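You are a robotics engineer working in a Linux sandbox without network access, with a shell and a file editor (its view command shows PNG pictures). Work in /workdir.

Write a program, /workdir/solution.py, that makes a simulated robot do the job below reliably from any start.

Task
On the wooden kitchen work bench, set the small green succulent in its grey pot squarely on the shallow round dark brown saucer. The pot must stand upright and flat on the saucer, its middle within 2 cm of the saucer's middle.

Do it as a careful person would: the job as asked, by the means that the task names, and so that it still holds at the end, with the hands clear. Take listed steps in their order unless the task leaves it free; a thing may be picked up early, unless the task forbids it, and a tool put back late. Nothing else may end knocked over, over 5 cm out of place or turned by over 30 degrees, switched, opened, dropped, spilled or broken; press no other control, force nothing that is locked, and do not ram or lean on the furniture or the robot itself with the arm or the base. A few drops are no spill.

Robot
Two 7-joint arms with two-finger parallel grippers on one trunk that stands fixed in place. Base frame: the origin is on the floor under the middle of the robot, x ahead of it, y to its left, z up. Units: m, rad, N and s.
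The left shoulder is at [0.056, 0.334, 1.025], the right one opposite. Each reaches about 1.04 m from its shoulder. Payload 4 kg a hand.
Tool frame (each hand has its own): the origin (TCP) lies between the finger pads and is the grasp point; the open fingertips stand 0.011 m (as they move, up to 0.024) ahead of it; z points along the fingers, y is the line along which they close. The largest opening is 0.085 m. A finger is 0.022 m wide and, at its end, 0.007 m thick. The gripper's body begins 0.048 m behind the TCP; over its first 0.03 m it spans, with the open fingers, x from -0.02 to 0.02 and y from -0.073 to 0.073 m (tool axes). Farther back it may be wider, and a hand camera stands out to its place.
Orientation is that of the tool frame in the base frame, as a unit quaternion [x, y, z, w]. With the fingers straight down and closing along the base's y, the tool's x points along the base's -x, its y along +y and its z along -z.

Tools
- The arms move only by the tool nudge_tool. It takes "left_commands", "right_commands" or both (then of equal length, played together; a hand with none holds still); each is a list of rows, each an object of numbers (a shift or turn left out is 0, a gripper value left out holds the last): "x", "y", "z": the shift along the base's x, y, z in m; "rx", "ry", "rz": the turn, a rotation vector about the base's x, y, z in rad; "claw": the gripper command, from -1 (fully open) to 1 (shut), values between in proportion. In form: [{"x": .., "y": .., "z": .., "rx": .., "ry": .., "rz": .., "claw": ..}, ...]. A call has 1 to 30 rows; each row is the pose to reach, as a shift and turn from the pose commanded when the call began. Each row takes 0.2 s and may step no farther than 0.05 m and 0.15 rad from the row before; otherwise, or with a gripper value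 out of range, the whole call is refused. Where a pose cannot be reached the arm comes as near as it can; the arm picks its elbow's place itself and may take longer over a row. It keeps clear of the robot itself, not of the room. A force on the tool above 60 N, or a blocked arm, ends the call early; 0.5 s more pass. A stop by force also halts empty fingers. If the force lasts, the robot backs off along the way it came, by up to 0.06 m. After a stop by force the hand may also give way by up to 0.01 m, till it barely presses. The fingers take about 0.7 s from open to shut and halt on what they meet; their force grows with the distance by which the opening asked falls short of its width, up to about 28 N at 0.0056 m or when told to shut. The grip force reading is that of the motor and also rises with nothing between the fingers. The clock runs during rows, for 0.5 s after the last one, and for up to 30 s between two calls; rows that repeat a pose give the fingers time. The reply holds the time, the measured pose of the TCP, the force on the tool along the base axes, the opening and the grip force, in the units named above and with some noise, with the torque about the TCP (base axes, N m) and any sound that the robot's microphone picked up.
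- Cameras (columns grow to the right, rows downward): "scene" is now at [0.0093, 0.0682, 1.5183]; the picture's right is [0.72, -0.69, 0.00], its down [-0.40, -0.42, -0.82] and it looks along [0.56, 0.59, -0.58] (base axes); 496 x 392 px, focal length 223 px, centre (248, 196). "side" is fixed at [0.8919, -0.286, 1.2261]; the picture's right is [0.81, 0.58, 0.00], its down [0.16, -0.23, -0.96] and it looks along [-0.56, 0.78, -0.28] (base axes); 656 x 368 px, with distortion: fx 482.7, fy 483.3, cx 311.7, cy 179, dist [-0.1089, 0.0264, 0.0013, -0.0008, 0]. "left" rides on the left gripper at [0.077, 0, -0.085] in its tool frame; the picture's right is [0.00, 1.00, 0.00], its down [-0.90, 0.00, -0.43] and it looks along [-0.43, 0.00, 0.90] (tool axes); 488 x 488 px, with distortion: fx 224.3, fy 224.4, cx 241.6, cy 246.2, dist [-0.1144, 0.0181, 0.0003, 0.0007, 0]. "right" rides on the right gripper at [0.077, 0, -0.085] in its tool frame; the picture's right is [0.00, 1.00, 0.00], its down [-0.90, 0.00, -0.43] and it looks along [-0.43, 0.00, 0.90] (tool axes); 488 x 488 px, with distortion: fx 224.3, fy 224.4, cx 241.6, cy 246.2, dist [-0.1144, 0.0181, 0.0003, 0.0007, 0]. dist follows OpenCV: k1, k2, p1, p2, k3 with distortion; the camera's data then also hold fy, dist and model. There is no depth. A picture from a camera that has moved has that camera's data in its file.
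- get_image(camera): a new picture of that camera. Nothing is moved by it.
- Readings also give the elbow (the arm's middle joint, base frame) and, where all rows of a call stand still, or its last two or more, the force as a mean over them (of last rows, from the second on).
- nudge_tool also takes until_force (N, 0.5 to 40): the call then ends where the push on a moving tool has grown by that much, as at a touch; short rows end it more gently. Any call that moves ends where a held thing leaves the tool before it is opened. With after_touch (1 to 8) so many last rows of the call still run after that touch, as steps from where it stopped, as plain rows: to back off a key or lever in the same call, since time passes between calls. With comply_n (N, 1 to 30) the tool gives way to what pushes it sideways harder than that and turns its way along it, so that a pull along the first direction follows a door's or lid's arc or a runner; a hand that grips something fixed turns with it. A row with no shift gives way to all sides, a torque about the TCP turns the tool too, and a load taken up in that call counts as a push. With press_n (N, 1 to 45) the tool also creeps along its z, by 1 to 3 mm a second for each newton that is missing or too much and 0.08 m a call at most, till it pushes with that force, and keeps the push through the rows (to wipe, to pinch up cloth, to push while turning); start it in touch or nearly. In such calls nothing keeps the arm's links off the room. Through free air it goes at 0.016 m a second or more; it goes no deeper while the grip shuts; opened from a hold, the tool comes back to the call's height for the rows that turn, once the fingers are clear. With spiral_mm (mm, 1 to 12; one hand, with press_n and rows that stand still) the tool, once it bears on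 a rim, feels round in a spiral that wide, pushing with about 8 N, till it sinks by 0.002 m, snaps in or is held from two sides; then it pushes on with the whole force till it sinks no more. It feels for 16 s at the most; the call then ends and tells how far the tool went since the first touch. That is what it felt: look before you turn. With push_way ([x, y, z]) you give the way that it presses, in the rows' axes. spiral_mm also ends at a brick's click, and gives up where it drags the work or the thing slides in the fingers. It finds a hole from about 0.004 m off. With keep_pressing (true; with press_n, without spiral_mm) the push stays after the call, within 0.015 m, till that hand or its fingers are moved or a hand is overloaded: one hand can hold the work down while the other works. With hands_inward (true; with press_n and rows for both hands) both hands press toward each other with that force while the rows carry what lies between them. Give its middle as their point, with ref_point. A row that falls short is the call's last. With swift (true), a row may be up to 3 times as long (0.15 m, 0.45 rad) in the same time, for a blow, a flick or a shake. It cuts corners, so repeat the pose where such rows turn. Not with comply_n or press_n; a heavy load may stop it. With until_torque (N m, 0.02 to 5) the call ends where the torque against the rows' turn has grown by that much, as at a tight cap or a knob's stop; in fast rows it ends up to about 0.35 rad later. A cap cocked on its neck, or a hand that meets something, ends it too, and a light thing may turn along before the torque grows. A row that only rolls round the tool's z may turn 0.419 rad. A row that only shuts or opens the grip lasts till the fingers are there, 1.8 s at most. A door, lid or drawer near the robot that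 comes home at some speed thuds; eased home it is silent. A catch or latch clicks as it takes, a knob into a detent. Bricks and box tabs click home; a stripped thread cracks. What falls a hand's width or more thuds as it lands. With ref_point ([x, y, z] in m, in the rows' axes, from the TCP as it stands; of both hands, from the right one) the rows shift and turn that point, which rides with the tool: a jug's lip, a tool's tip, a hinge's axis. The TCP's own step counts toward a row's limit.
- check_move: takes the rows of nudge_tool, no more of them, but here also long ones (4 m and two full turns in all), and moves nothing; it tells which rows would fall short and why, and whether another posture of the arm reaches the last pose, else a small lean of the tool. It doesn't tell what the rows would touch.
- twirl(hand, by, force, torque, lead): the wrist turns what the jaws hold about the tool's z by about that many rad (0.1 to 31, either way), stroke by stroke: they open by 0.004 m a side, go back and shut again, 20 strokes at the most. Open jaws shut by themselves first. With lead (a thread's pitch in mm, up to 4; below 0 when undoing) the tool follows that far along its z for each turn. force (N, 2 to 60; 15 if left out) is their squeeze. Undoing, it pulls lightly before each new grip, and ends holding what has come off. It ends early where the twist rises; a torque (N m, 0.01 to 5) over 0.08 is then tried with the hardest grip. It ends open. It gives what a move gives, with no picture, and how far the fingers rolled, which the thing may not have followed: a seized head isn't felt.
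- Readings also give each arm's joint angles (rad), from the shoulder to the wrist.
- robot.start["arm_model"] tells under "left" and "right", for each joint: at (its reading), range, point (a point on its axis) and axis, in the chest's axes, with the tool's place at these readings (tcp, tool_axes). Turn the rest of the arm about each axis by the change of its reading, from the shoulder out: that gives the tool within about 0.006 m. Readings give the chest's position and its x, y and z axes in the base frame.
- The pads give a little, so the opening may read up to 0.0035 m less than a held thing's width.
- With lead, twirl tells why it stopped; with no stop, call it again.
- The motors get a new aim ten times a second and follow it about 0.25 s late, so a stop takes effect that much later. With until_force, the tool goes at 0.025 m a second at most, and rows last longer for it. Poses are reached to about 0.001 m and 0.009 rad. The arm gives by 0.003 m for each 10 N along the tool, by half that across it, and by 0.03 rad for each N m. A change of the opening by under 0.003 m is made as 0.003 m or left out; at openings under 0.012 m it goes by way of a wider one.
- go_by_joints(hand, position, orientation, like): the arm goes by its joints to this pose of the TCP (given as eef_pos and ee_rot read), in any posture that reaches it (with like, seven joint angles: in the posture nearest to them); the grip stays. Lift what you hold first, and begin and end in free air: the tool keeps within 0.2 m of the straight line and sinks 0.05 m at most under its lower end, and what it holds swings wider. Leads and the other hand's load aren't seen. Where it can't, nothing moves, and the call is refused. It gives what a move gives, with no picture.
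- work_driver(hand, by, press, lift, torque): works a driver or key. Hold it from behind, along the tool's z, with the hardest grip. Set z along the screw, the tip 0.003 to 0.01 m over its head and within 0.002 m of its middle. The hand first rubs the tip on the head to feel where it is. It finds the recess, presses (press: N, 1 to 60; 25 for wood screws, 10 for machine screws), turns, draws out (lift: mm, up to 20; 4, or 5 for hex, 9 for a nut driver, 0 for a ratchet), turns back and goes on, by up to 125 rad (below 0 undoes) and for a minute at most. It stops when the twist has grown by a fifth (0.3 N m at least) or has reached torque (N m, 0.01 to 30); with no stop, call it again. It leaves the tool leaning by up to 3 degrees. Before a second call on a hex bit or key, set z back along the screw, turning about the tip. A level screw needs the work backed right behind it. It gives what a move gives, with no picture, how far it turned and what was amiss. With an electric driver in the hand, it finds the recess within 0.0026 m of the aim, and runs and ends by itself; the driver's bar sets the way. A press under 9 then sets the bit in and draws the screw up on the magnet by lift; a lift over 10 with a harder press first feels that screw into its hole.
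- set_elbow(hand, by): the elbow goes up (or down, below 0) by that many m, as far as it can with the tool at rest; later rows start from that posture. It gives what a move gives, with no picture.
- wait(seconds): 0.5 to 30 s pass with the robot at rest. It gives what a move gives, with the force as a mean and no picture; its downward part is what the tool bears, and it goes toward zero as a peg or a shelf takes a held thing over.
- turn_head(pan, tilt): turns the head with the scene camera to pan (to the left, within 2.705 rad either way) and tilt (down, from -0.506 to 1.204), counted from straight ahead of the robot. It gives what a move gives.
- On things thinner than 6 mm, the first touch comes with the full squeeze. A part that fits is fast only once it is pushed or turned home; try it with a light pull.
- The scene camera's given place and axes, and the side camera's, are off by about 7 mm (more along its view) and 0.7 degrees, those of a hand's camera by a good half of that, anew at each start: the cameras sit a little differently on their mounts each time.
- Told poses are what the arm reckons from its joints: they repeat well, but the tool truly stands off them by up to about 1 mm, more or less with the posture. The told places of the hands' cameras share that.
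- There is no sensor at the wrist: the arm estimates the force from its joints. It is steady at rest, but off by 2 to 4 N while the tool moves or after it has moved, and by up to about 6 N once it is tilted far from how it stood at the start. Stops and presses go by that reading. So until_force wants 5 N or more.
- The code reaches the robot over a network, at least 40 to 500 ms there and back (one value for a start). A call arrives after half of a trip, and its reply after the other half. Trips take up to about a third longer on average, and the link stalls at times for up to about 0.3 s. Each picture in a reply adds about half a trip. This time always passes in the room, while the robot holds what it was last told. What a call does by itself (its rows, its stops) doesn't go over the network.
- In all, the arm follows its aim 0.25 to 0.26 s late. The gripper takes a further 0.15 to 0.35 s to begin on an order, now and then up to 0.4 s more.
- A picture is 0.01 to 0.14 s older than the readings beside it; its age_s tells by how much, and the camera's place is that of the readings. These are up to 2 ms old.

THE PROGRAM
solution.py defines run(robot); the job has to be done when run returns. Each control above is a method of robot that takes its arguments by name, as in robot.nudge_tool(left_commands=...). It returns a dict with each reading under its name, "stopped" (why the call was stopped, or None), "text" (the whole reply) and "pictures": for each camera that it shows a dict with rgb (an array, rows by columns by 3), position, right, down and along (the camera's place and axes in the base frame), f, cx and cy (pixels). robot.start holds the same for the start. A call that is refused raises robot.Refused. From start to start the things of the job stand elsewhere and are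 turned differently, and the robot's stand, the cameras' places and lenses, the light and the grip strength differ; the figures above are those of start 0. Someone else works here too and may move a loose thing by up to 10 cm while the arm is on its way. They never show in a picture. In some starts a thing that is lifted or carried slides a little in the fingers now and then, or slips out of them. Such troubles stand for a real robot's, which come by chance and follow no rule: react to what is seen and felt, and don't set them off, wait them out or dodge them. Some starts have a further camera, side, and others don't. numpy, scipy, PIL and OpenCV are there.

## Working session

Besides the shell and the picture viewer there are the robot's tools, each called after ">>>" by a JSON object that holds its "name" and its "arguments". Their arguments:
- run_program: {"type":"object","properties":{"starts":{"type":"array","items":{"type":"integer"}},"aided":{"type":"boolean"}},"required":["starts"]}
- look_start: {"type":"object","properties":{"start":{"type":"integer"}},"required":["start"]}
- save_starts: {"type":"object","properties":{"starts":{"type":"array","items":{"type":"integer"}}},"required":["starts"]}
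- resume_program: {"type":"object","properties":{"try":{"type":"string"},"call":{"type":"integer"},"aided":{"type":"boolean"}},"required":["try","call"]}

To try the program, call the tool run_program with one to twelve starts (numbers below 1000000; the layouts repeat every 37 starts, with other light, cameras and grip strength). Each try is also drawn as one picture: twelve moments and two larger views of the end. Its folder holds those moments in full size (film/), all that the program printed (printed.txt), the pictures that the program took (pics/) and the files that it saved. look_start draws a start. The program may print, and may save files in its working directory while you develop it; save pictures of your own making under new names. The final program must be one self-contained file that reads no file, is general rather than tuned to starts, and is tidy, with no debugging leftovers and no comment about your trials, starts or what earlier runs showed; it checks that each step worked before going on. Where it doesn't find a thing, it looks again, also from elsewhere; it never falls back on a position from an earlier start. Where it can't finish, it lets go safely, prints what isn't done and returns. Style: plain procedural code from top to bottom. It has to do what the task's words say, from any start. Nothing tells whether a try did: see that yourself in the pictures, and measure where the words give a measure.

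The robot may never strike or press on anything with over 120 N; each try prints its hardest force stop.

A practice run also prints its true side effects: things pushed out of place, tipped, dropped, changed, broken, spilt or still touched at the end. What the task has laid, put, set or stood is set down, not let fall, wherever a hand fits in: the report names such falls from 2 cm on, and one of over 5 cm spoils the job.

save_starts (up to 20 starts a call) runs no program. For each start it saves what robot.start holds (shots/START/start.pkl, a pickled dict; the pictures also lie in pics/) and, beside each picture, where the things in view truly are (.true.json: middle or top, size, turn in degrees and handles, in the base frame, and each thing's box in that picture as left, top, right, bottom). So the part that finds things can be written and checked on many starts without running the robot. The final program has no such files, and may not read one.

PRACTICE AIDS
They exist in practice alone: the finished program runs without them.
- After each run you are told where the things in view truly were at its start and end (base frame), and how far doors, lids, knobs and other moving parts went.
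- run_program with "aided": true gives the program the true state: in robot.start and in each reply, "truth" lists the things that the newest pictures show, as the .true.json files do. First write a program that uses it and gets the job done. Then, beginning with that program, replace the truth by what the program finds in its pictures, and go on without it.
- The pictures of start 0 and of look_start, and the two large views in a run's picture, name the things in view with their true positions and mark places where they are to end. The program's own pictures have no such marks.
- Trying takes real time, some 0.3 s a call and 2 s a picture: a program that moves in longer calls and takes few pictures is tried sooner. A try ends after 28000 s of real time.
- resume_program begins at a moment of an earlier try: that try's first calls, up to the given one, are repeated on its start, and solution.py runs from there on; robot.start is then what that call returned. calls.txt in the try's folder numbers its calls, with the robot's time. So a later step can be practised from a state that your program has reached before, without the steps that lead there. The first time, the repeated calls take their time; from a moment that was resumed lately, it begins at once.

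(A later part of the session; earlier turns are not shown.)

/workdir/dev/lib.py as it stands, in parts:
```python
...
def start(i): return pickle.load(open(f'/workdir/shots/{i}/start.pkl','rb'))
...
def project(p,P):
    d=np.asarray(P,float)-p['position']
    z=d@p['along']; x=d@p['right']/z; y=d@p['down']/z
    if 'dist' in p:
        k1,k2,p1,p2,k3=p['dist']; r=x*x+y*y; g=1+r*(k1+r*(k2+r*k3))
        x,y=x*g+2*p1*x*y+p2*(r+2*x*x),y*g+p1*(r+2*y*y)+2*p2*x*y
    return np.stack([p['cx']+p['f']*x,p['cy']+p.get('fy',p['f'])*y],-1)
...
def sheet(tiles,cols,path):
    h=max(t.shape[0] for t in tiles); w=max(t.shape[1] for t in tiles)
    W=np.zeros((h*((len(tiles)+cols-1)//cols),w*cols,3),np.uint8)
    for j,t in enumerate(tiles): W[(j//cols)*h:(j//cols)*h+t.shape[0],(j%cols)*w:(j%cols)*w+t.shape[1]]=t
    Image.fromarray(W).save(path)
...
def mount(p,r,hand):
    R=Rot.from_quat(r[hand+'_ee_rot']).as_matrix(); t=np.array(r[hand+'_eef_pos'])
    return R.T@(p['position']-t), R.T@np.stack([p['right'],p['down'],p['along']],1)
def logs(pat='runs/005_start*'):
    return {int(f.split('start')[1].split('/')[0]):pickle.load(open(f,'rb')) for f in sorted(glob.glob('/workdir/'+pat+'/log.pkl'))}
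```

View /tmp/a.png

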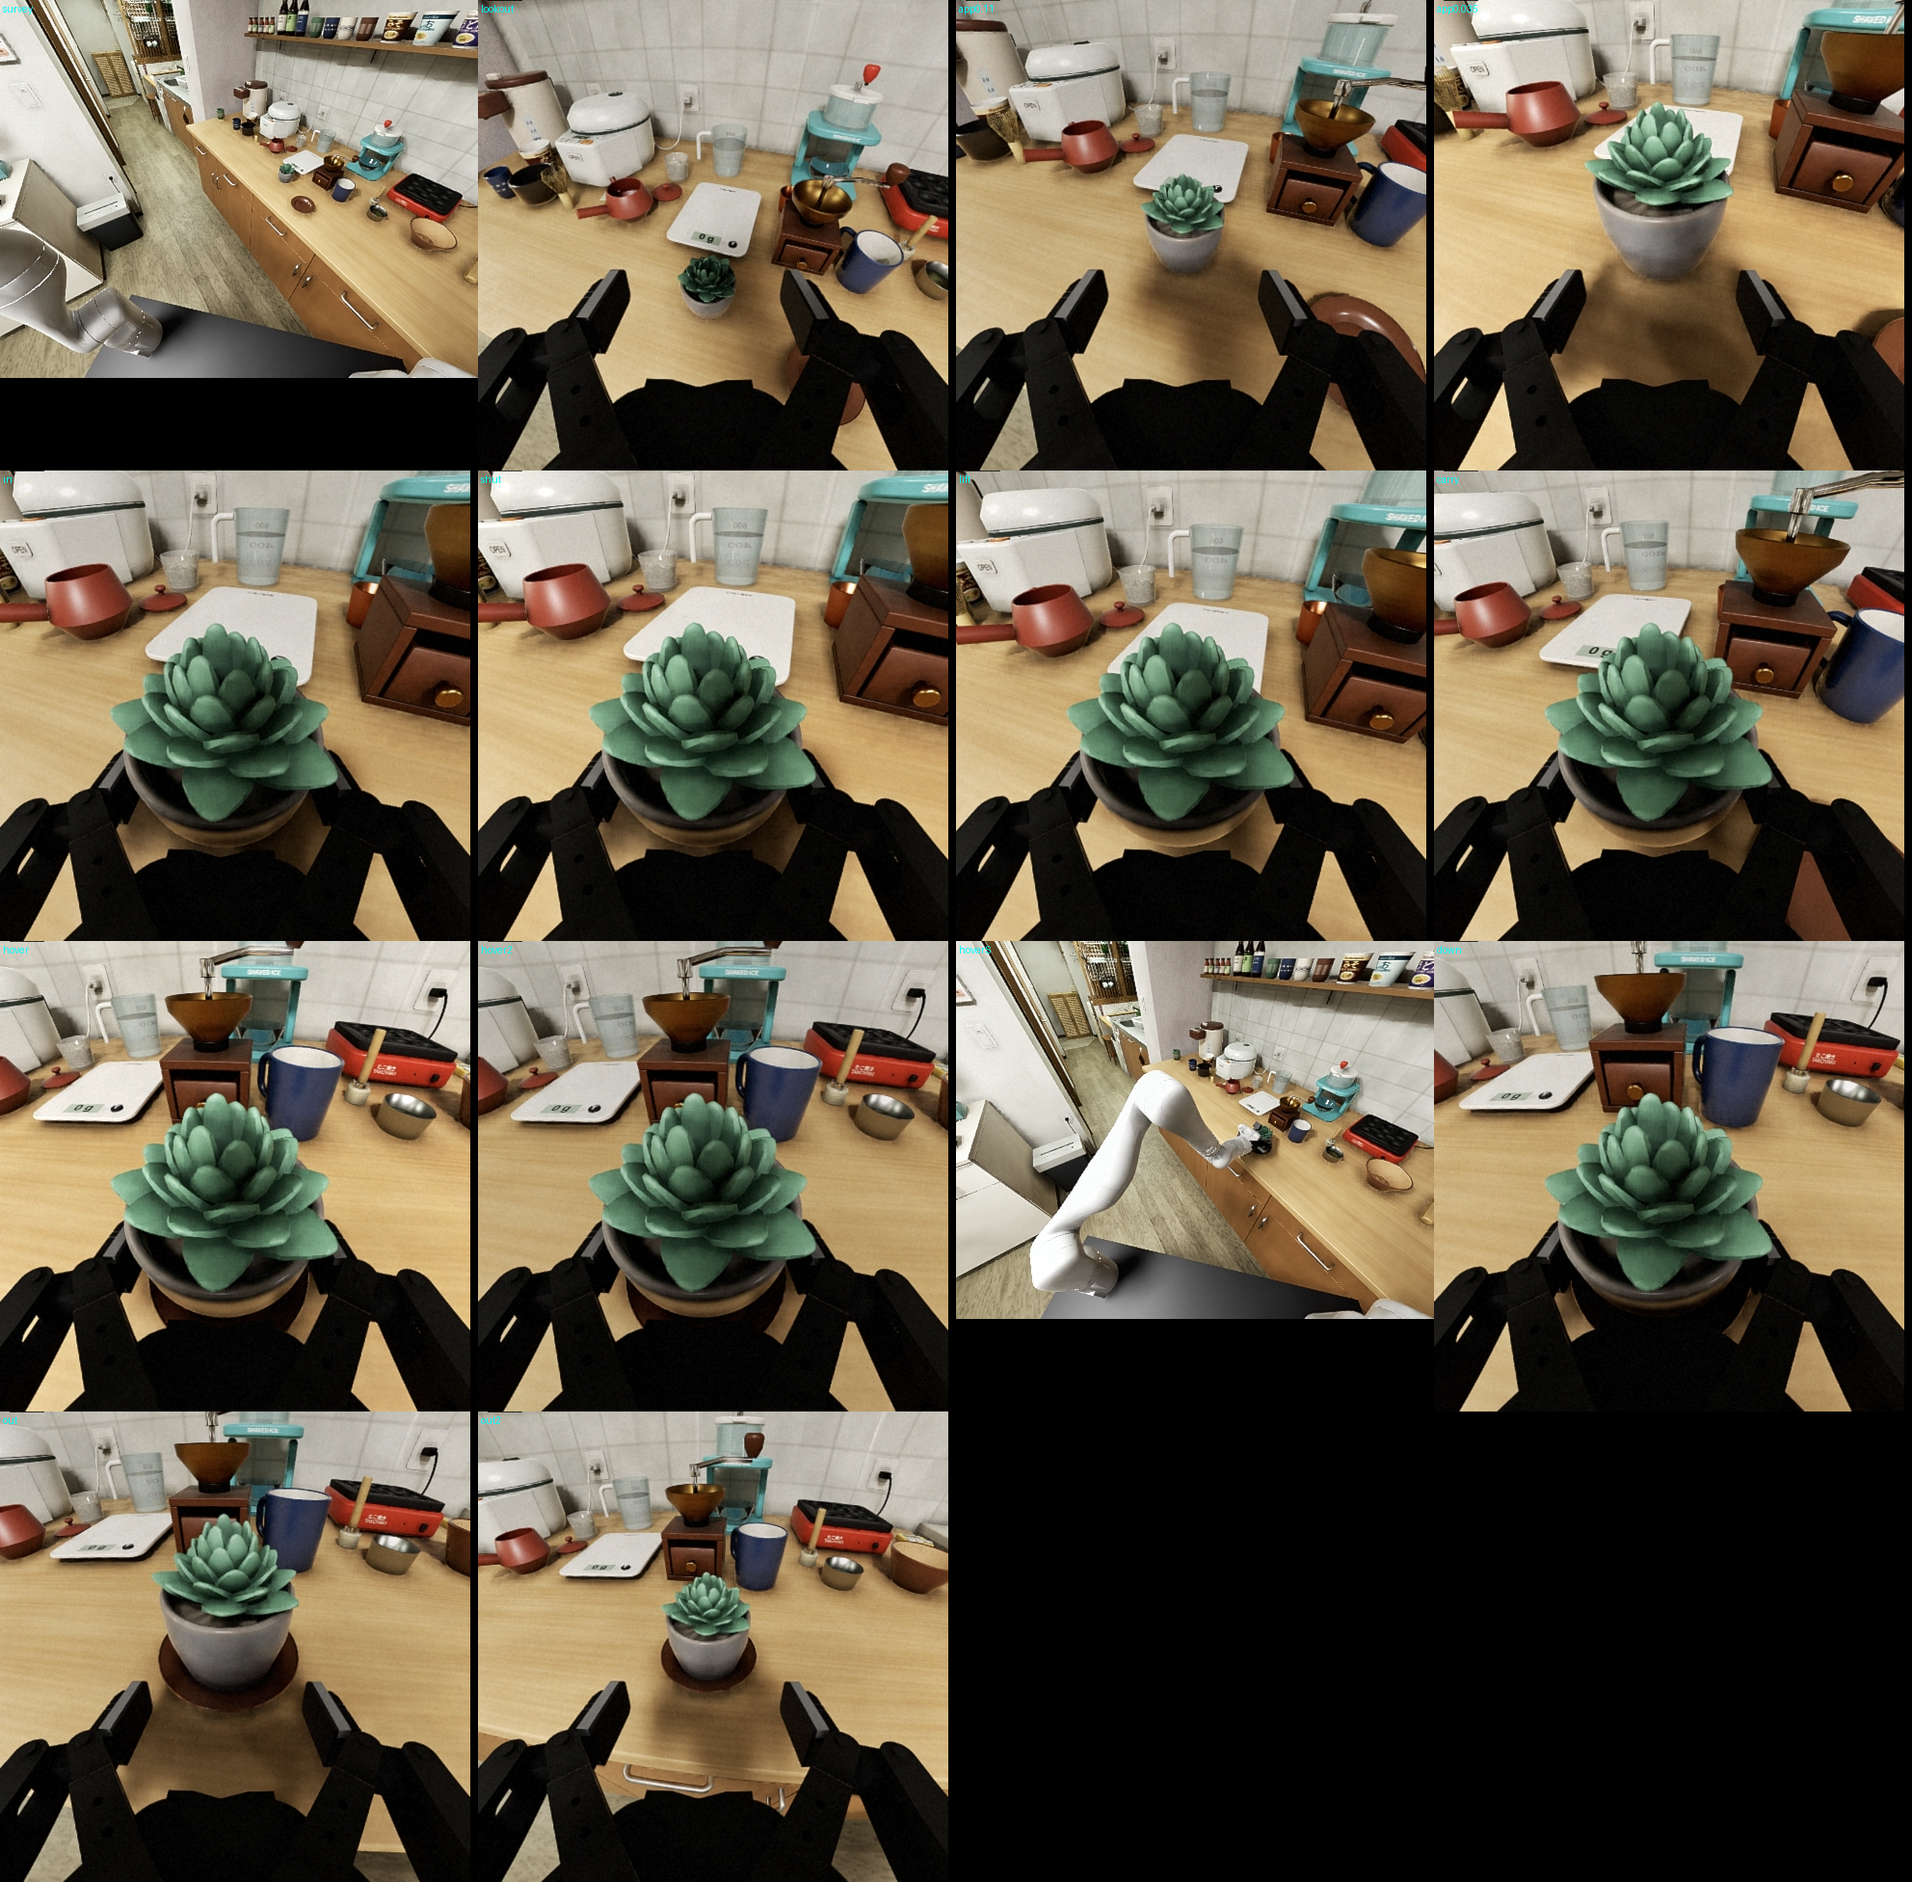

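```bash
cd /workdir && cat > /tmp/v.py <<'E'
import sys; sys.path.insert(0,'/workdir/dev')
from lib import *
L=logs()
e=[e for e in L[13] if e['tag']=='out'][0]
im=e['pic']['rgb'][260:488]
im=(255*(im/255.)**0.55).astype(np.uint8)
big=Image.fromarray(cv2.resize(im,None,fx=4,fy=4,interpolation=cv2.INTER_CUBIC)); d=ImageDraw.Draw(big)
for x in range(0,488,20): d.line([(x*4+2,0),(x*4+2,8)],fill=(0,0,255)); d.text((x*4,10),str(x),fill=(0,0,255))
for y in range(260,488,20): d.line([(0,(y-260)*4+2),(8,(y-260)*4+2)],fill=(0,0,255)); d.text((10,(y-260)*4),str(y),fill=(0,0,255))
big.save('/tmp/a.png')
print(e['pic'].keys(), {k:v for k,v in e['pic'].items() if k!='rgb'}, e['r'])
E
python3 /tmp/v.py
```

```text
dict_keys(['position', 'right', 'down', 'along', 'f', 'cx', 'cy', 'fy', 'dist', 'model', 'age_s', 'rgb']) {'position': array([ 0.55, -0.09,  0.99]), 'right': array([-0.63, -0.78,  0.  ]), 'down': array([-0.58,  0.46, -0.68]), 'along': array([ 0.53, -0.42, -0.74]), 'f': 224.3, 'cx': 241.6, 'cy': 246.2, 'fy': 224.4, 'dist': array([-0.11,  0.02,  0.  ,  0.  ,  0.  ]), 'model': 'radial', 'age_s': 0.024} {'stopped': None, 'text': "clock: 45.5\nleft_eef_pos: [0.5859, -0.1259, 0.8913]\nleft_ee_rot: [0.782, -0.275, 0.528, 0.187]\nleft_ft_force: [0.5, -1.9, 0.2]\nleft_wrist_torque: [0.35, -0.07, -0.2]\nleft_finger_gap: 0.0852\nleft_finger_force: 0.0\nleft_joint angles: [0.709, 0.841, -0.04, 1.99, -0.084, -0.881, 0.058]\nleft_elbow: [0.3011, 0.13, 1.305]\nright_eef_pos: [0.1201, -0.6987, 1.18]\nright_ee_rot: [0.672, 0.74, 0.001, 0.002]\nright_ft_force: [0.2, 2.2, -3.4]\nright_wrist_torque: [-0.43, 0.09, -0.09]\nright_finger_gap: 0.0852\nright_finger_force: 0.1\nright_joint angles: [0.744, -0.51, 1.459, 1.295, 0.529, 1.862, 2.532]\nright_elbow: [-0.079, -0.4731, 1.3949]\nleft joints allow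 a turn about the tool's z of: [5.411, -5.411]\nchest position: [0.0, 0.0001, 1.0248]\nchest axes: [[1.0, 0.0, 0.0], [0.0, 1.0, 0.0], [0.0, 0.0, 1.0]]\nhead pan, tilt: [0.199, 0.75]", 'clock': 45.5, 'left_eef_pos': [0.5859, -0.1259, 0.8913], 'left_ee_rot': [0.782, -0.275, 0.528, 0.187], 'left_ft_force': [0.5, -1.9, 0.2], 'left_wrist_torque': [0.35, -0.07, -0.2], 'left_finger_gap': 0.0852, 'left_finger_force': 0.0, 'left_joint angles': [0.709, 0.841, -0.04, 1.99, -0.084, -0.881, 0.058], 'left_elbow': [0.3011, 0.13, 1.305], 'right_eef_pos': [0.1201, -0.6987, 1.18], 'right_ee_rot': [0.672, 0.74, 0.001, 0.002], 'right_ft_force': [0.2, 2.2, -3.4], 'right_wrist_torque': [-0.43, 0.09, -0.09], 'right_finger_gap': 0.0852, 'right_finger_force': 0.1, 'right_joint angles': [0.744, -0.51, 1.459, 1.295, 0.529, 1.862, 2.532], 'right_elbow': [-0.079, -0.4731, 1.3949], "left joints allow a turn about the tool's z of": [5.411, -5.411], 'chest position': [0.0, 0.0001, 1.0248], 'chest axes': [[1.0, 0.0, 0.0], [0.0, 1.0, 0.0], [0.0, 0.0, 1.0]], 'head pan, tilt': [0.199, 0.75]}
```

View /tmp/a.png

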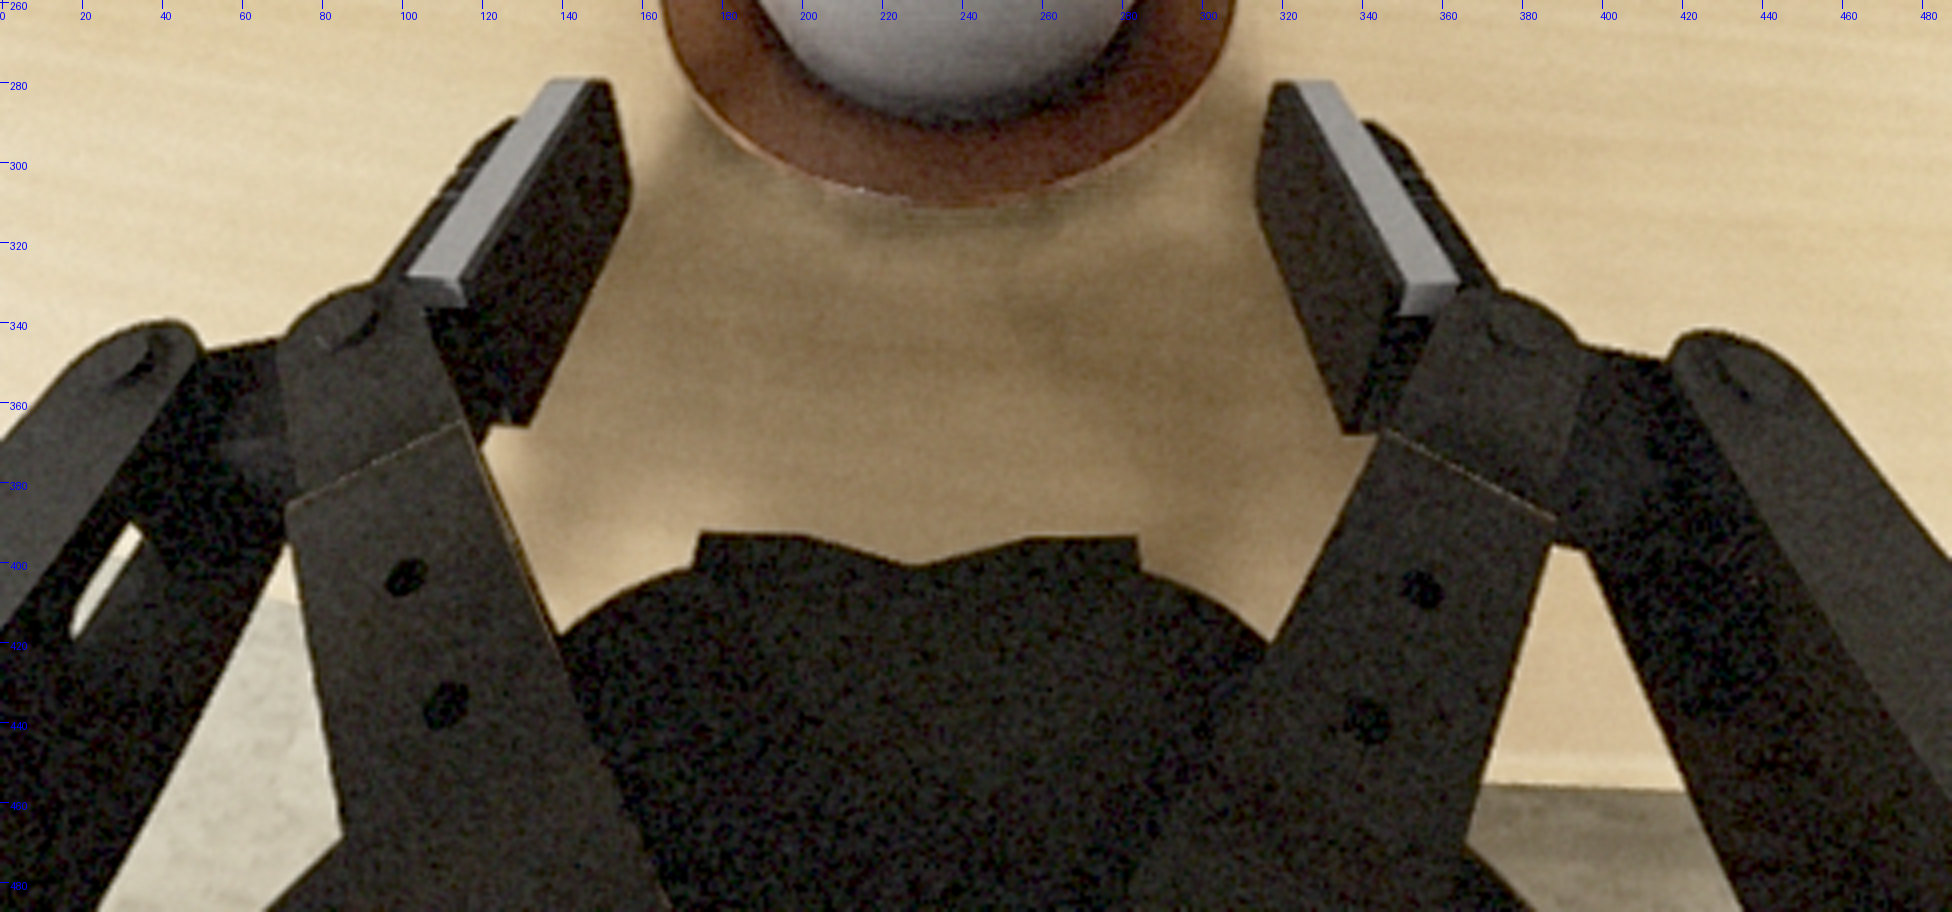

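```bash
cd /workdir && cat > dev/grip0.py <<'E'
import sys; sys.path.insert(0,'/workdir/dev')
from lib import *
from scipy.optimize import least_squares
np.set_printoptions(precision=4,suppress=True,linewidth=200)
K=dict(f=224.3,fy=224.4,cx=241.6,cy=246.2,dist=np.array([-0.1144,0.0181,0.0003,0.0007,0]))
th=np.radians(25.5)
R0=np.array([[0,1,0],[-np.cos(th),0,-np.sin(th)],[-np.sin(th),0,np.cos(th)]]).T
t0=np.array([0.0765,0,-0.084])
def cam(x):
    R=Rot.from_rotvec(x[3:6]).as_matrix()@R0
    return dict(K,position=t0+x[:3],right=R[:,0],down=R[:,1],along=R[:,2])
def ray(c,uv):
    Km=np.array([[c['f'],0,c['cx']],[0,c['fy'],c['cy']],[0,0,1]])
    n=cv2.undistortPointsIter(np.array(uv,float).reshape(-1,1,2),Km,c['dist'],None,None,(3,50,1e-9))[:,0]
    return n[:,:1]*c['right']+n[:,1:]*c['down']+c['along']
# left-side segments, dark side on the right of travel (image coords)
seg=[((152,281),(157.3,307),.011,-.011),((156,314),(132.5,364),-.011,-.011),((139,279),(150,279),.011,.011),
((122,376),(137,413),.0195,.0195),((84.5,465),(72.5,400),.0195,.0195),((68,402),(28,481),-.0135,-.0135),((2,368),(19,350),.0135,.0135),
((177,392.5),(199,393.5),.0,.0),((203,394),(226,400.5),0,0),((95,326),(117,297),.006,.006),((53,347),(67,344),.006,.006),((144,414),(168,402.5),0.01,0.01)]
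if __name__=='__main__':
    c=cam(np.zeros(6))
    P=np.array([[.011,-.0426,.011],[-.011,-.0426,.011],[-.011,-.0426,-.0265]]); P=np.r_[P,P*[1,-1,1]]
    uv=np.array([[152,279.5],[157.7,310],[131,366],[318,280],[312.8,310.5],[335.5,368]])
    s=least_squares(lambda x:np.r_[(project(cam(x),P)-uv).ravel(),x[:3]/.003*.5,x[3:]/.005*.5],np.zeros(6)); print(s.x,s.fun)
    c=cam(s.x); S=[]
    for a,b,xa,xb in seg:
        d=ray(c,[a,b]); S.append(c['position']+d*((np.array([xa,xb])-c['position'][0])/d[:,0])[:,None])
    S=np.array(S); print(S.reshape(-1,6)); np.save('/tmp/S0.npy',S)
    L=logs(); e=[e for e in L[13] if e['tag']=='out'][0]
    big=cv2.resize(e['pic']['rgb'],None,fx=4,fy=4,interpolation=cv2.INTER_CUBIC)
    for sgn in (1,-1):
        for q in S*[1,sgn,1]:
            for u in project(c,np.linspace(q[0],q[1],8)): cv2.circle(big,tuple(np.round(u*4+1.5).astype(int)),2,(0,255,255),-1)
    Image.fromarray(big[1040:]).save('/tmp/a.png')
    for i in range(3):
        st=start(i)
        for h in('left','right'):
            t,R=mount(st['pictures'][h],st,h); print(t,Rot.from_matrix(R@R0.T).as_rotvec(), st['pictures'][h]['position'],st['pictures'][h]['along'])
E
python3 dev/grip0.py
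```

```text
[-0.0035  0.0035 -0.0014  0.0008  0.0133 -0.0027] [ 0.2238 -2.6989  1.5024  0.0024  0.9685  2.3151 -0.4602 -2.5578 -1.4295  0.2507 -0.7714  1.9432 -0.5899  0.5839 -0.2347  0.0759  1.3279 -0.2721]
[[ 0.011  -0.0413  0.0071 -0.011  -0.0445  0.0135]
 [-0.011  -0.0433  0.0077 -0.011  -0.0432 -0.0244]
 [ 0.011  -0.0488  0.0087  0.011  -0.043   0.0089]
 [ 0.0195 -0.0276 -0.0504  0.0195 -0.02   -0.0594]
 [ 0.0195 -0.0266 -0.07    0.0195 -0.0371 -0.0579]
 [-0.0135 -0.0634 -0.0419 -0.0135 -0.06   -0.065 ]
 [ 0.0135 -0.0714 -0.0478  0.0135 -0.0719 -0.0408]
 [ 0.     -0.0177 -0.0424  0.     -0.0103 -0.0425]
 [ 0.     -0.009  -0.0426  0.     -0.0013 -0.0446]
 [ 0.006  -0.0576 -0.02    0.006  -0.0576 -0.0001]
 [ 0.006  -0.0683 -0.0323  0.006  -0.0636 -0.0303]
 [ 0.01   -0.0222 -0.0549  0.01   -0.0166 -0.0514]]
[ 0.077   0.0007 -0.0838] [ 0.0003  0.0015 -0.0014] [0.0904 0.6632 1.1444] [ 0.4291  0.0003 -0.9032]
[ 0.0769 -0.0002 -0.084 ] [-0.0002  0.0019 -0.0006] [0.2973 0.042  1.1448] [ 0.4306  0.0023 -0.9026]
[ 0.0761  0.     -0.0843] [0.0007 0.0011 0.0016] [0.2235 0.4529 1.1724] [ 0.4295 -0.0013 -0.903 ]
[ 0.0768 -0.0001 -0.084 ] [-0.0006 -0.0002  0.0013] [0.2977 0.0362 1.1869] [ 0.4307  0.0009 -0.9025]
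[ 0.0766 -0.0012 -0.0836] [ 0.001  -0.0007  0.0001] [0.3492 0.1731 1.1842] [ 0.4311 -0.001  -0.9023]
[ 0.0771  0.0004 -0.084 ] [0.0016 0.0006 0.0005] [ 0.3372 -0.199   1.2207] [ 0.4318  0.0001 -0.902 ]
```

View /tmp/a.png

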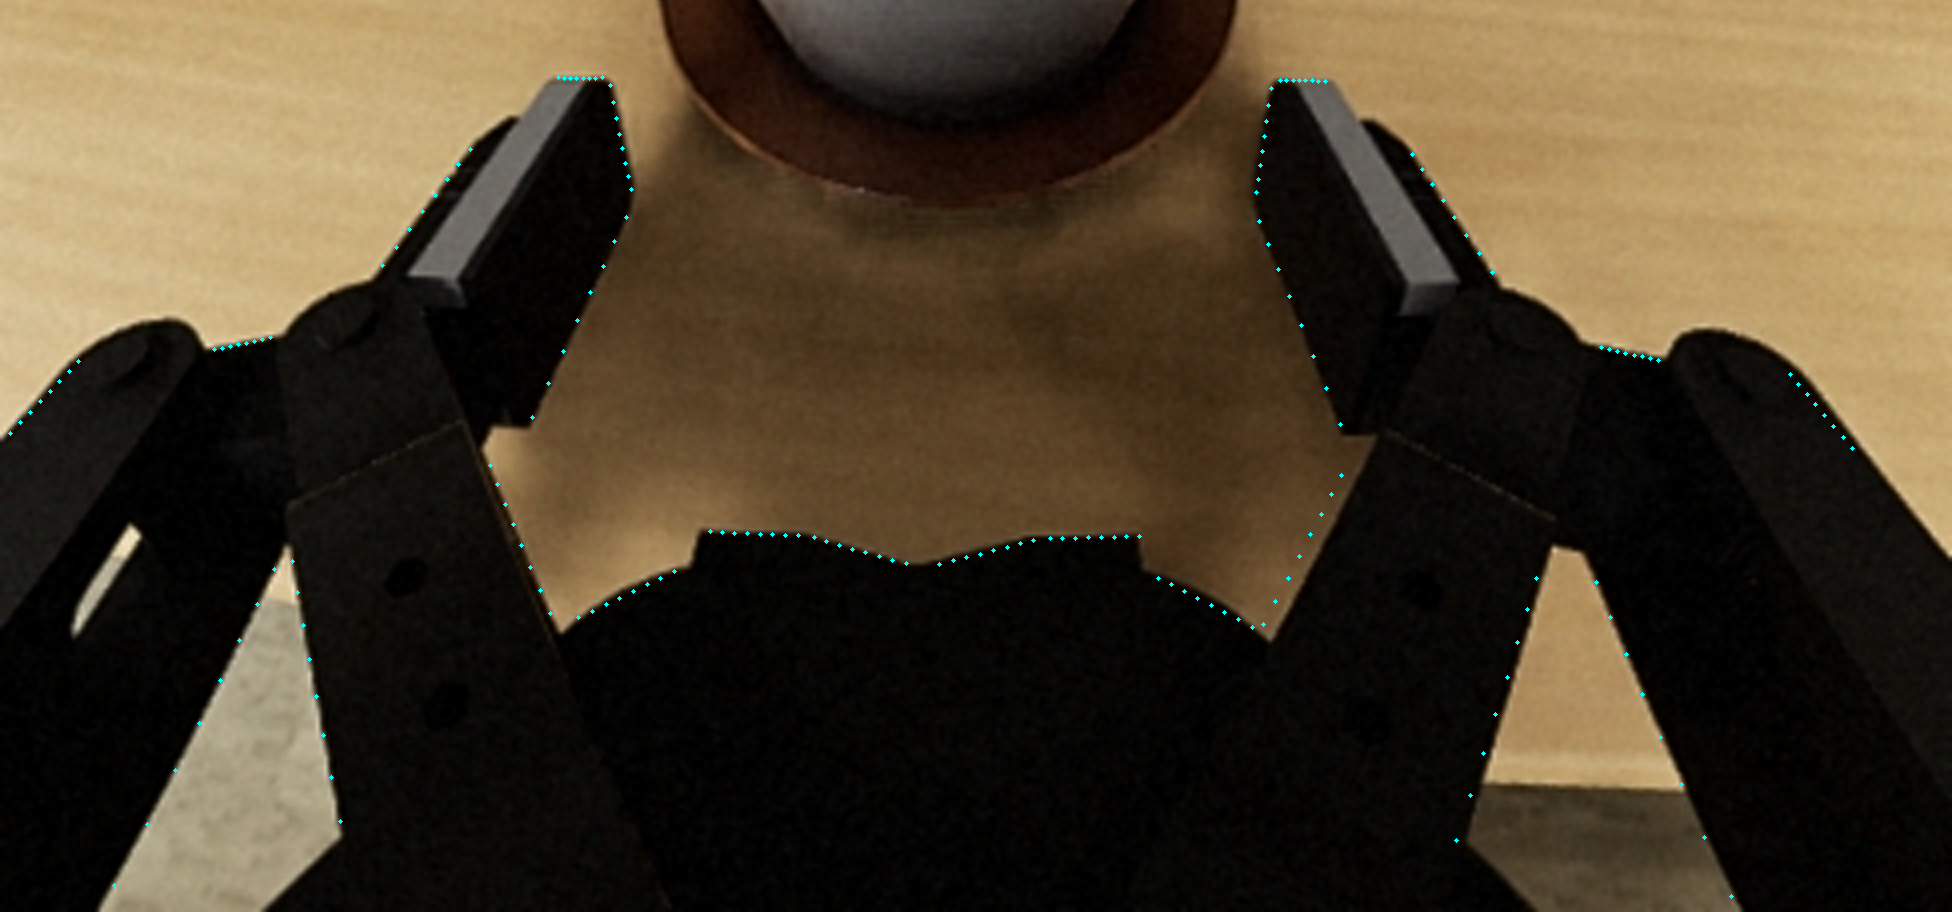

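```bash
cd /workdir && cat > dev/grip1.py <<'E'
import sys; sys.path.insert(0,'/workdir/dev')
from grip0 import *
from scipy.sparse import lil_matrix
S=np.load('/tmp/S0.npy'); S=np.delete(S,[3],0)
NP=8
def pts(S):
    s=np.linspace(0,1,NP)[None,:,None]
    P=S[:,:1]+s*(S[:,1:]-S[:,:1]); T=np.broadcast_to((S[:,1:]-S[:,:1])*1e-2,P.shape)
    P=P.reshape(-1,3); T=T.reshape(-1,3); m=np.array([1,-1,1])
    return np.r_[P,P*m],np.r_[T,-T*m]
def outline(S,x):
    P,T=pts(S); c=cam(x); a=project(c,P); t=project(c,P+T)-a; t/=np.linalg.norm(t,axis=1)[:,None]
    return a,np.stack([t[:,1],-t[:,0]],1)
def samp(img,uv): return cv2.remap(img,uv[...,0].astype(np.float32),uv[...,1].astype(np.float32),cv2.INTER_LINEAR,borderMode=cv2.BORDER_REPLICATE)
def gray(rgb): return cv2.GaussianBlur(rgb[...,0].astype(np.float32),(0,0),0.7)
def coarse(S,g):
    best=None; lg=np.log(g+20)
    for d in np.mgrid[-8:9:2,-8:9:2,-8:9:2].reshape(3,-1).T*1e-3:
        x=np.r_[d,0,0,0]; a,n=outline(S,x)
        v=samp(lg,a[None]+np.array([-3,3])[:,None,None]*n[None]); sc=np.clip(v[1]-v[0],-1,1).mean()
        if best is None or sc>best[0]: best=(sc,x)
    return best
def edges(g,a,n,reach):
    s=np.arange(-reach-1,reach+1.01,0.25); pr=samp(g,a[:,None]+s[None,:,None]*n[:,None])
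    gr=(pr[:,4:]-pr[:,:-4]); s=s[2:-2]
    k=np.argmax(gr[:,2:-2],1)+2; i=np.arange(len(a))
    w=np.clip(gr-0.5*gr[i,k][:,None],0,None)*(np.abs(s[None]-s[k][:,None])<2)
    off=(w*s).sum(1)/(w.sum(1)+1e-9)
    ok=(gr[i,k]>6)&(a.min(1)>3)&(a.max(1)<484)&(np.abs(off)<reach)
    return a+off[:,None]*n,ok
SIG=np.r_[.003,.003,.003,.006,.006,.006,0.5]
def res(S,x,e,n,ok): return ((outline(S,x)[0]-e)*n).sum(1)[ok]+x[6]
def fit(S,g,x,reaches=(6,3,2)):
    for reach in reaches:
        a,n=outline(S,x); e,ok=edges(g,a,n,reach)
        s=least_squares(lambda x:np.r_[res(S,x,e,n,ok)/0.5,x/SIG],x,loss='soft_l1',x_scale=SIG); x=s.x
    r=res(S,x,e,n,ok); return x,(e,n,ok),r
if __name__=='__main__':
    ims=[]
    for i in range(20):
        st=start(i)
        for h in('left','right'): ims.append((f'{i}{h[0]}',gray(st['pictures'][h]['rgb'])))
    for i,L in logs().items():
        for e in L:
            if e['tag'] in('lookout','app0.11','out2'): ims.append((f"{i}l{e['tag']}",gray(e['pic']['rgb'])))
    X=[]
    for nme,g in ims:
        sc,x=coarse(S,g); X.append(np.r_[x,0])
    S0=S.copy()
    for rnd in range(3):
        obs=[]
        for j,(nme,g) in enumerate(ims):
            X[j],o,r=fit(S,g,X[j],(6,3,2) if rnd==0 else (3,2)); obs.append(o)
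            if rnd==2: print(f'{nme:12s}',(X[j][:3]*1e3).round(1),np.degrees(X[j][3:6]).round(2),X[j][6].round(2),len(r),'mad',np.median(abs(r)).round(2),'in',(abs(r)<.5).mean().round(2))
        nS=S.size; N=len(ims)
        dirs=(S0[:,1]-S0[:,0]); dirs/=np.linalg.norm(dirs,axis=1)[:,None]
        def F(v):
            Sv=v[:nS].reshape(S.shape); Xv=v[nS:].reshape(N,7)
            out=[np.r_[res(Sv,Xv[j],*obs[j])/0.4,Xv[j]/SIG*(1 if j<40 else 0.3)] for j in range(N)]
            d=Sv-S0
            pad=np.r_[Sv[:2,:,1].ravel()+0.0426]/0.00003
            return np.concatenate(out+[d.ravel()/0.006,(d*dirs[:,None]).sum(2).ravel()/0.002,pad])
        v=np.r_[S.ravel(),np.ravel(X)]; m=len(F(v)); J=lil_matrix((m,len(v)),dtype=int); J[:,:nS]=1; r0=0
        for j in range(N):
            k=obs[j][2].sum()+7; J[r0:r0+k,nS+7*j:nS+7*j+7]=1; r0+=k
        from scipy.optimize._numdiff import approx_derivative, group_columns
        grp=group_columns(J); sc=np.r_[np.full(nS,.003),np.tile(SIG,N)]
        for it in range(5):
            f=F(v); Jm=approx_derivative(lambda u:F(v+u*sc),np.zeros(len(v)),method='2-point',abs_step=1e-4,sparsity=(J,grp)).toarray()
            w=np.ones(len(f)); r0=0
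            for j in range(N):
                k=obs[j][2].sum(); w[r0:r0+k]=1/(1+f[r0:r0+k]**2); r0+=k+7
            v=v-sc*np.linalg.solve(Jm.T@(w[:,None]*Jm),Jm.T@(w*f))
        S=v[:nS].reshape(S.shape); X=list(v[nS:].reshape(N,7)); print('round',rnd,np.median(abs(F(v))))
    print(S.reshape(-1,6)); X=np.array(X); print(X[:40].mean(0),X[:40].std(0))
    np.save('/workdir/dev/S1.npy',S); pickle.dump({n:x for (n,_),x in zip(ims,X)},open('/workdir/dev/X1.pkl','wb'))
E
time python3 dev/grip1.py
```

```text
round 0 0.26141593648384986
round 1 0.26464968721313226
0l           [ 1.5 -3.7  3.9] [-0.24 -0.16 -0.09] 0.04 146 mad 0.15 in 0.79
0r           [ 2.  -3.  -6.3] [ 0.44 -0.05 -0.25] 0.09 153 mad 0.12 in 0.88
1l           [ 5.7 -5.5 -0.2] [-0.37  0.06  0.04] 0.01 147 mad 0.13 in 0.84
1r           [-0.8 -2.  -2. ] [-0.07 -0.07  0.33] 0.07 163 mad 0.12 in 0.83
2l           [-3.6  0.5  3.1] [ 0.35  0.08 -0.2 ] -0.23 156 mad 0.13 in 0.79
2r           [-5.3 -0.1  3.8] [0.21 0.06 0.13] -0.03 141 mad 0.11 in 0.87
3l           [-0.1  4.5  2.5] [-0.45 -0.22  0.27] -0.13 154 mad 0.12 in 0.88
3r           [-1.4 -1.4  2.1] [-0.01 -0.33  0.15] -0.22 161 mad 0.13 in 0.86
4l           [-1.1 -2.5 -9.2] [-0.47 -0.14  0.01] 0.06 156 mad 0.09 in 0.89
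4r           [ 3.5 -3.5 -8. ] [ 0.19 -0.26 -0.4 ] 0.15 150 mad 0.12 in 0.86
5l           [ 1.8 -2.6 -2.1] [-0.37 -0.15 -0.44] 0.14 156 mad 0.12 in 0.86
5r           [-4.5  0.9  2.9] [-0.01  0.26  0.18] 0.04 144 mad 0.13 in 0.87
6l           [ 2.2  0.9 -3. ] [-0.26  0.19 -0.27] -0.08 161 mad 0.14 in 0.83
6r           [ 0.2 -1.8 -0.8] [-0.03  0.22 -0.59] 0.08 150 mad 0.12 in 0.88
7l           [ 0.8 -2.7 -1.1] [-0.17 -0.48  0.07] -0.18 163 mad 0.13 in 0.84
7r           [ 3.4  2.8 -0.2] [-0.16  0.17 -0.64] 0.0 156 mad 0.17 in 0.8
8l           [ 4.5 -4.  -4. ] [ 0.31 -0.11 -0.08] -0.28 157 mad 0.13 in 0.86
8r           [ 4.2  3.7 -1. ] [-0.61 -0.19  0.03] -0.2 152 mad 0.23 in 0.78
9l           [ 2.1 -7.  -0.7] [-0.17 -0.19  0.11] -0.05 160 mad 0.12 in 0.88
9r           [-2.  -2.8 -0.1] [-0.22 -0.33 -0.05] 0.07 155 mad 0.14 in 0.84
10l          [-2.9  3.8  5.3] [ 0.08 -0.31  0.16] 0.16 147 mad 0.14 in 0.86
10r          [-0.7 -0.8 -1.6] [-0.42  0.1   0.37] -0.28 150 mad 0.16 in 0.84
11l          [-1.9 -2.5  4.4] [-0.35  0.28 -0.07] 0.12 147 mad 0.11 in 0.87
11r          [ 1.3 -0.  -0.6] [-0.44 -0.1   0.03] -0.26 144 mad 0.19 in 0.83
12l          [-5.2 -2.   6.4] [-0.02  0.41 -0.28] 0.03 131 mad 0.11 in 0.86
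12r          [-1.1  5.3 -3.6] [-0.24  0.22 -0.19] -0.1 157 mad 0.13 in 0.86
13l          [-4.6  3.4  0.5] [ 0.    0.37 -0.1 ] 0.11 152 mad 0.11 in 0.89
13r          [ 2.  -2.4  1.7] [-0.35  0.14 -0.09] -0.04 133 mad 0.15 in 0.85
14l          [-1.4  1.8  4.1] [-0.18 -0.4   0.02] -0.09 147 mad 0.16 in 0.84
14r          [1.6 1.8 1.7] [-0.34 -0.56 -0.05] 0.16 139 mad 0.12 in 0.86
15l          [ 4.5 -3.2 -3.5] [ 0.2  -0.07  0.1 ] -0.3 160 mad 0.19 in 0.82
15r          [ 3.2 -5.2 -0.4] [ 0.29  0.16 -0.33] 0.11 152 mad 0.14 in 0.86
16l          [-6.   4.1  5.3] [-0.23  0.09  0.12] 0.02 146 mad 0.13 in 0.87
16r          [-5.1 -2.6  4.6] [-0.25  0.23 -0.35] 0.15 143 mad 0.12 in 0.87
17l          [-0.9 -2.4 -0.7] [-0.6  -0.1   0.09] 0.17 150 mad 0.14 in 0.83
17r          [ 3.1 -0.7 -1.6] [-0.12 -0.11  0.13] 0.12 160 mad 0.11 in 0.83
18l          [-3.9 -1.7  3.3] [0.06 0.12 0.19] -0.26 149 mad 0.15 in 0.87
18r          [-0.1 -0.4  1.3] [0.1  0.09 0.18] -0.3 144 mad 0.12 in 0.84
19l          [ 1.6  3.2 -6.8] [-0.31  0.09 -0.18] -0.27 157 mad 0.16 in 0.85
19r          [-2.6  2.3  3.7] [ 0.06 -0.52  0.05] -0.2 148 mad 0.21 in 0.8
0llookout    [ 1.5 -3.7  4. ] [-0.24 -0.16 -0.1 ] -0.04 156 mad 0.1 in 0.88
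0lapp0.11    [ 1.5 -3.8  4. ] [-0.28 -0.15 -0.12] -0.03 154 mad 0.1 in 0.88
0lout2       [ 1.4 -3.7  3.9] [-0.24 -0.09 -0.1 ] 0.01 153 mad 0.12 in 0.88
1llookout    [ 5.6 -5.5 -0.2] [-0.45  0.12  0.06] -0.03 154 mad 0.09 in 0.89
1lapp0.11    [ 5.6 -5.5 -0.3] [-0.43  0.15  0.05] -0.03 156 mad 0.07 in 0.9
1lout2       [ 5.6 -5.4 -0.3] [-0.37  0.15  0.07] 0.04 147 mad 0.11 in 0.88
13llookout   [-4.6  3.4  0.4] [-0.01  0.39 -0.1 ] 0.07 150 mad 0.12 in 0.87
13lapp0.11   [-4.6  3.5  0.4] [-0.01  0.38 -0.08] 0.1 154 mad 0.12 in 0.89
13lout2      [-4.6  3.4  0.4] [ 0.    0.43 -0.11] 0.07 155 mad 0.12 in 0.89
17llookout   [-0.9 -2.4 -0.6] [-0.61 -0.12  0.06] 0.13 158 mad 0.12 in 0.89
17lapp0.11   [-0.9 -2.4 -0.6] [-0.61 -0.12  0.06] 0.14 158 mad 0.12 in 0.88
17lout2      [-1.  -2.5 -0.8] [-0.63  0.02  0.08] 0.17 158 mad 0.15 in 0.86
18llookout   [-3.8 -1.7  3.4] [0.1  0.   0.19] -0.3 154 mad 0.1 in 0.89
18lapp0.11   [-3.8 -1.7  3.4] [0.08 0.04 0.19] -0.28 154 mad 0.09 in 0.9
18lout2      [-3.9 -1.7  3.4] [0.1  0.05 0.21] -0.28 155 mad 0.12 in 0.88
3llookout    [-0.   4.3  2.6] [-0.52 -0.28  0.21] -0.07 153 mad 0.14 in 0.87
3lapp0.11    [-0.   4.4  2.5] [-0.48 -0.26  0.26] -0.11 157 mad 0.14 in 0.86
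3lout2       [-0.1  4.4  2.5] [-0.46 -0.24  0.25] -0.12 143 mad 0.12 in 0.83
9llookout    [ 2.  -6.9 -0.9] [-0.14 -0.03  0.14] -0.05 158 mad 0.08 in 0.89
9lapp0.11    [ 2.  -6.9 -0.9] [-0.15 -0.03  0.14] -0.03 160 mad 0.1 in 0.88
9lout2       [ 2.  -7.  -0.9] [-0.19 -0.04  0.12] -0.06 162 mad 0.09 in 0.84
round 2 0.2914331312496142
[[ 0.0124 -0.0426  0.0121 -0.0115 -0.0426  0.0117]
 [-0.0113 -0.0426  0.0076 -0.0114 -0.0426 -0.0245]
 [ 0.0097 -0.0489  0.0101  0.0097 -0.0431  0.0095]
 [ 0.0165 -0.0267 -0.0694  0.0166 -0.037  -0.0573]
 [-0.0116 -0.0611 -0.0418 -0.0118 -0.0582 -0.0653]
 [ 0.0119 -0.0722 -0.0475  0.0116 -0.0734 -0.0406]
 [ 0.0091 -0.0178 -0.0471  0.0093 -0.0105 -0.0472]
 [ 0.0091 -0.0043 -0.0482  0.0093 -0.0088 -0.0469]
 [ 0.0066 -0.0558 -0.0199  0.0064 -0.0558 -0.    ]
 [ 0.0064 -0.0682 -0.0325  0.0065 -0.0633 -0.031 ]
 [ 0.0054 -0.0194 -0.0499  0.0103 -0.0228 -0.0527]]
[-0.0002 -0.0007 -0.     -0.0021 -0.     -0.0007 -0.0273] [0.0031 0.003  0.0037 0.0045 0.0041 0.0041 0.1612]
real	0m24.190s
user	0m25.588s
sys	0m0.480s
```

```bash
cd /workdir && cat > /tmp/re.py <<'E'
import sys; sys.path.insert(0,'/workdir/dev')
from grip0 import *
X=pickle.load(open('/workdir/dev/X1.pkl','rb')); c=cam(X['13lout2'])
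xs=[(.011,-.010),(-.011,-.011),(.011,.011),(.0195,.0195),(.0166,.0166),(-.0117,-.0117),(.0118,.0118),(.0092,.0092),(.0092,.0092),(.0065,.0065),(.0065,.0065),(.012,.012)]
S=[]
for (a,b,_,_),(xa,xb) in zip(seg,xs):
    d=ray(c,[a,b]); S.append(c['position']+d*((np.array([xa,xb])-c['position'][0])/d[:,0])[:,None])
S=np.array(S); S[0]=[[.0095,-.0426,.0113],[-.0095,-.0426,.0113]]; S[1]=[[-.011,-.0426,.008],[-.011,-.0426,-.023]]
print(S.reshape(-1,6)); np.save('/tmp/S0.npy',S)
E
mv /tmp/re.py /tmp/re_init.py; python3 /tmp/re_init.py; sed -i 's|sum(2).ravel()/0.002|sum(2).ravel()/0.0001|; s|d.ravel()/0.006|d.ravel()/0.002|' dev/grip1.py; python3 dev/grip1.py | tail -38
```

```text
[[ 0.0095 -0.0426  0.0113 -0.0095 -0.0426  0.0113]
 [-0.011  -0.0426  0.008  -0.011  -0.0426 -0.023 ]
 [ 0.011  -0.0476  0.0078  0.011  -0.0419  0.008 ]
 [ 0.0195 -0.0269 -0.0497  0.0195 -0.0196 -0.0585]
 [ 0.0166 -0.0277 -0.0681  0.0166 -0.0384 -0.0556]
 [-0.0117 -0.0612 -0.0421 -0.0117 -0.058  -0.0644]
 [ 0.0118 -0.0721 -0.046   0.0118 -0.0725 -0.039 ]
 [ 0.0092 -0.0147 -0.0472  0.0092 -0.0084 -0.0472]
 [ 0.0092 -0.0073 -0.0474  0.0092 -0.0007 -0.0491]
 [ 0.0065 -0.0559 -0.0204  0.0065 -0.0559 -0.0012]
 [ 0.0065 -0.0665 -0.0323  0.0065 -0.0618 -0.0304]
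 [ 0.012  -0.021  -0.055   0.012  -0.0156 -0.0517]]
18l          [-3.6 -1.7  2.9] [0.07 0.12 0.19] -0.23 164 mad 0.11 in 0.9
18r          [ 0.2 -0.4  0.9] [0.09 0.12 0.18] -0.26 158 mad 0.13 in 0.9
19l          [ 1.9  3.2 -7.1] [-0.31  0.13 -0.2 ] -0.23 171 mad 0.15 in 0.91
19r          [-2.3  2.3  3.3] [ 0.08 -0.44  0.05] -0.17 161 mad 0.17 in 0.89
0llookout    [ 1.8 -3.7  3.7] [-0.21 -0.16 -0.09] -0.02 168 mad 0.09 in 0.96
0lapp0.11    [ 1.8 -3.7  3.6] [-0.25 -0.14 -0.11] 0.0 167 mad 0.08 in 0.95
0lout2       [ 1.8 -3.7  3.6] [-0.22 -0.1  -0.1 ] 0.02 168 mad 0.12 in 0.93
1llookout    [ 6.  -5.4 -0.6] [-0.41  0.13  0.1 ] -0.02 167 mad 0.08 in 0.96
1lapp0.11    [ 6.  -5.5 -0.6] [-0.39  0.15  0.07] -0.01 171 mad 0.07 in 0.96
1lout2       [ 5.9 -5.4 -0.7] [-0.37  0.19  0.09] 0.06 164 mad 0.1 in 0.94
13llookout   [-4.2  3.5  0.1] [ 0.02  0.4  -0.1 ] 0.09 171 mad 0.1 in 0.94
13lapp0.11   [-4.2  3.5  0.1] [ 0.01  0.39 -0.08] 0.11 173 mad 0.1 in 0.95
13lout2      [-4.3  3.5  0.1] [ 0.03  0.42 -0.1 ] 0.09 174 mad 0.09 in 0.96
17llookout   [-0.5 -2.4 -0.9] [-0.61 -0.12  0.06] 0.16 175 mad 0.11 in 0.95
17lapp0.11   [-0.5 -2.4 -1. ] [-0.62 -0.12  0.07] 0.16 175 mad 0.12 in 0.95
17lout2      [-0.6 -2.4 -1.1] [-0.62 -0.02  0.09] 0.21 175 mad 0.11 in 0.93
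18llookout   [-3.5 -1.7  3.1] [0.12 0.02 0.2 ] -0.28 169 mad 0.08 in 0.95
18lapp0.11   [-3.5 -1.6  3. ] [0.11 0.05 0.21] -0.27 171 mad 0.08 in 0.94
18lout2      [-3.6 -1.6  3. ] [0.12 0.07 0.22] -0.27 170 mad 0.1 in 0.95
3llookout    [0.3 4.4 2.2] [-0.48 -0.25  0.24] -0.07 169 mad 0.12 in 0.93
3lapp0.11    [0.3 4.5 2.2] [-0.45 -0.23  0.27] -0.08 171 mad 0.09 in 0.95
3lout2       [0.3 4.5 2.1] [-0.42 -0.19  0.26] -0.11 157 mad 0.11 in 0.91
9llookout    [ 2.3 -6.9 -1.3] [-0.13 -0.    0.14] -0.02 173 mad 0.07 in 0.96
9lapp0.11    [ 2.3 -6.9 -1.3] [-0.13 -0.    0.15] 0.0 173 mad 0.09 in 0.95
9lout2       [ 2.2 -7.  -1.3] [-0.17  0.03  0.12] -0.02 173 mad 0.1 in 0.93
round 2 0.2531275184807057
[[ 0.0095 -0.0426  0.0117 -0.0095 -0.0426  0.0115]
 [-0.0109 -0.0426  0.008  -0.0111 -0.0426 -0.023 ]
 [ 0.0104 -0.0476  0.0093  0.0101 -0.042   0.009 ]
 [ 0.0169 -0.0279 -0.0682  0.0171 -0.0385 -0.0557]
 [-0.0112 -0.0611 -0.0421 -0.0114 -0.0583 -0.0644]
 [ 0.0122 -0.0725 -0.0461  0.012  -0.0735 -0.039 ]
 [ 0.0097 -0.0147 -0.0475  0.0098 -0.0084 -0.0476]
 [ 0.0098 -0.0074 -0.0477  0.01   -0.0009 -0.0496]
 [ 0.0069 -0.0557 -0.0204  0.0069 -0.0558 -0.0012]
 [ 0.0071 -0.0663 -0.0326  0.007  -0.0616 -0.0308]
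 [ 0.008  -0.0224 -0.0528  0.0076 -0.0172 -0.0491]]
[ 0.0002 -0.0007 -0.0003 -0.0021 -0.     -0.0008 -0.0165] [0.0031 0.003  0.0037 0.0045 0.004  0.0041 0.1629]
```

```bash
cd /workdir && cat > /tmp/v.py <<'E'
import sys; sys.path.insert(0,'/workdir/dev')
from lib import *
L=logs(); tiles=[]
for i in (0,9,17):
  for tag,box in (('app0.11',(160,150,330,320)),('app0.035',(130,90,350,310)),('out',(130,100,350,320))):
    e=[e for e in L[i] if e['tag']==tag][-1]
    im=e['pic']['rgb'][box[1]:box[3],box[0]:box[2]]
    tiles.append(cv2.resize(im,(640,640),interpolation=cv2.INTER_CUBIC))
sheet(tiles,3,'/tmp/a.png')
E
python3 /tmp/v.py
```

```text
(no output)
```

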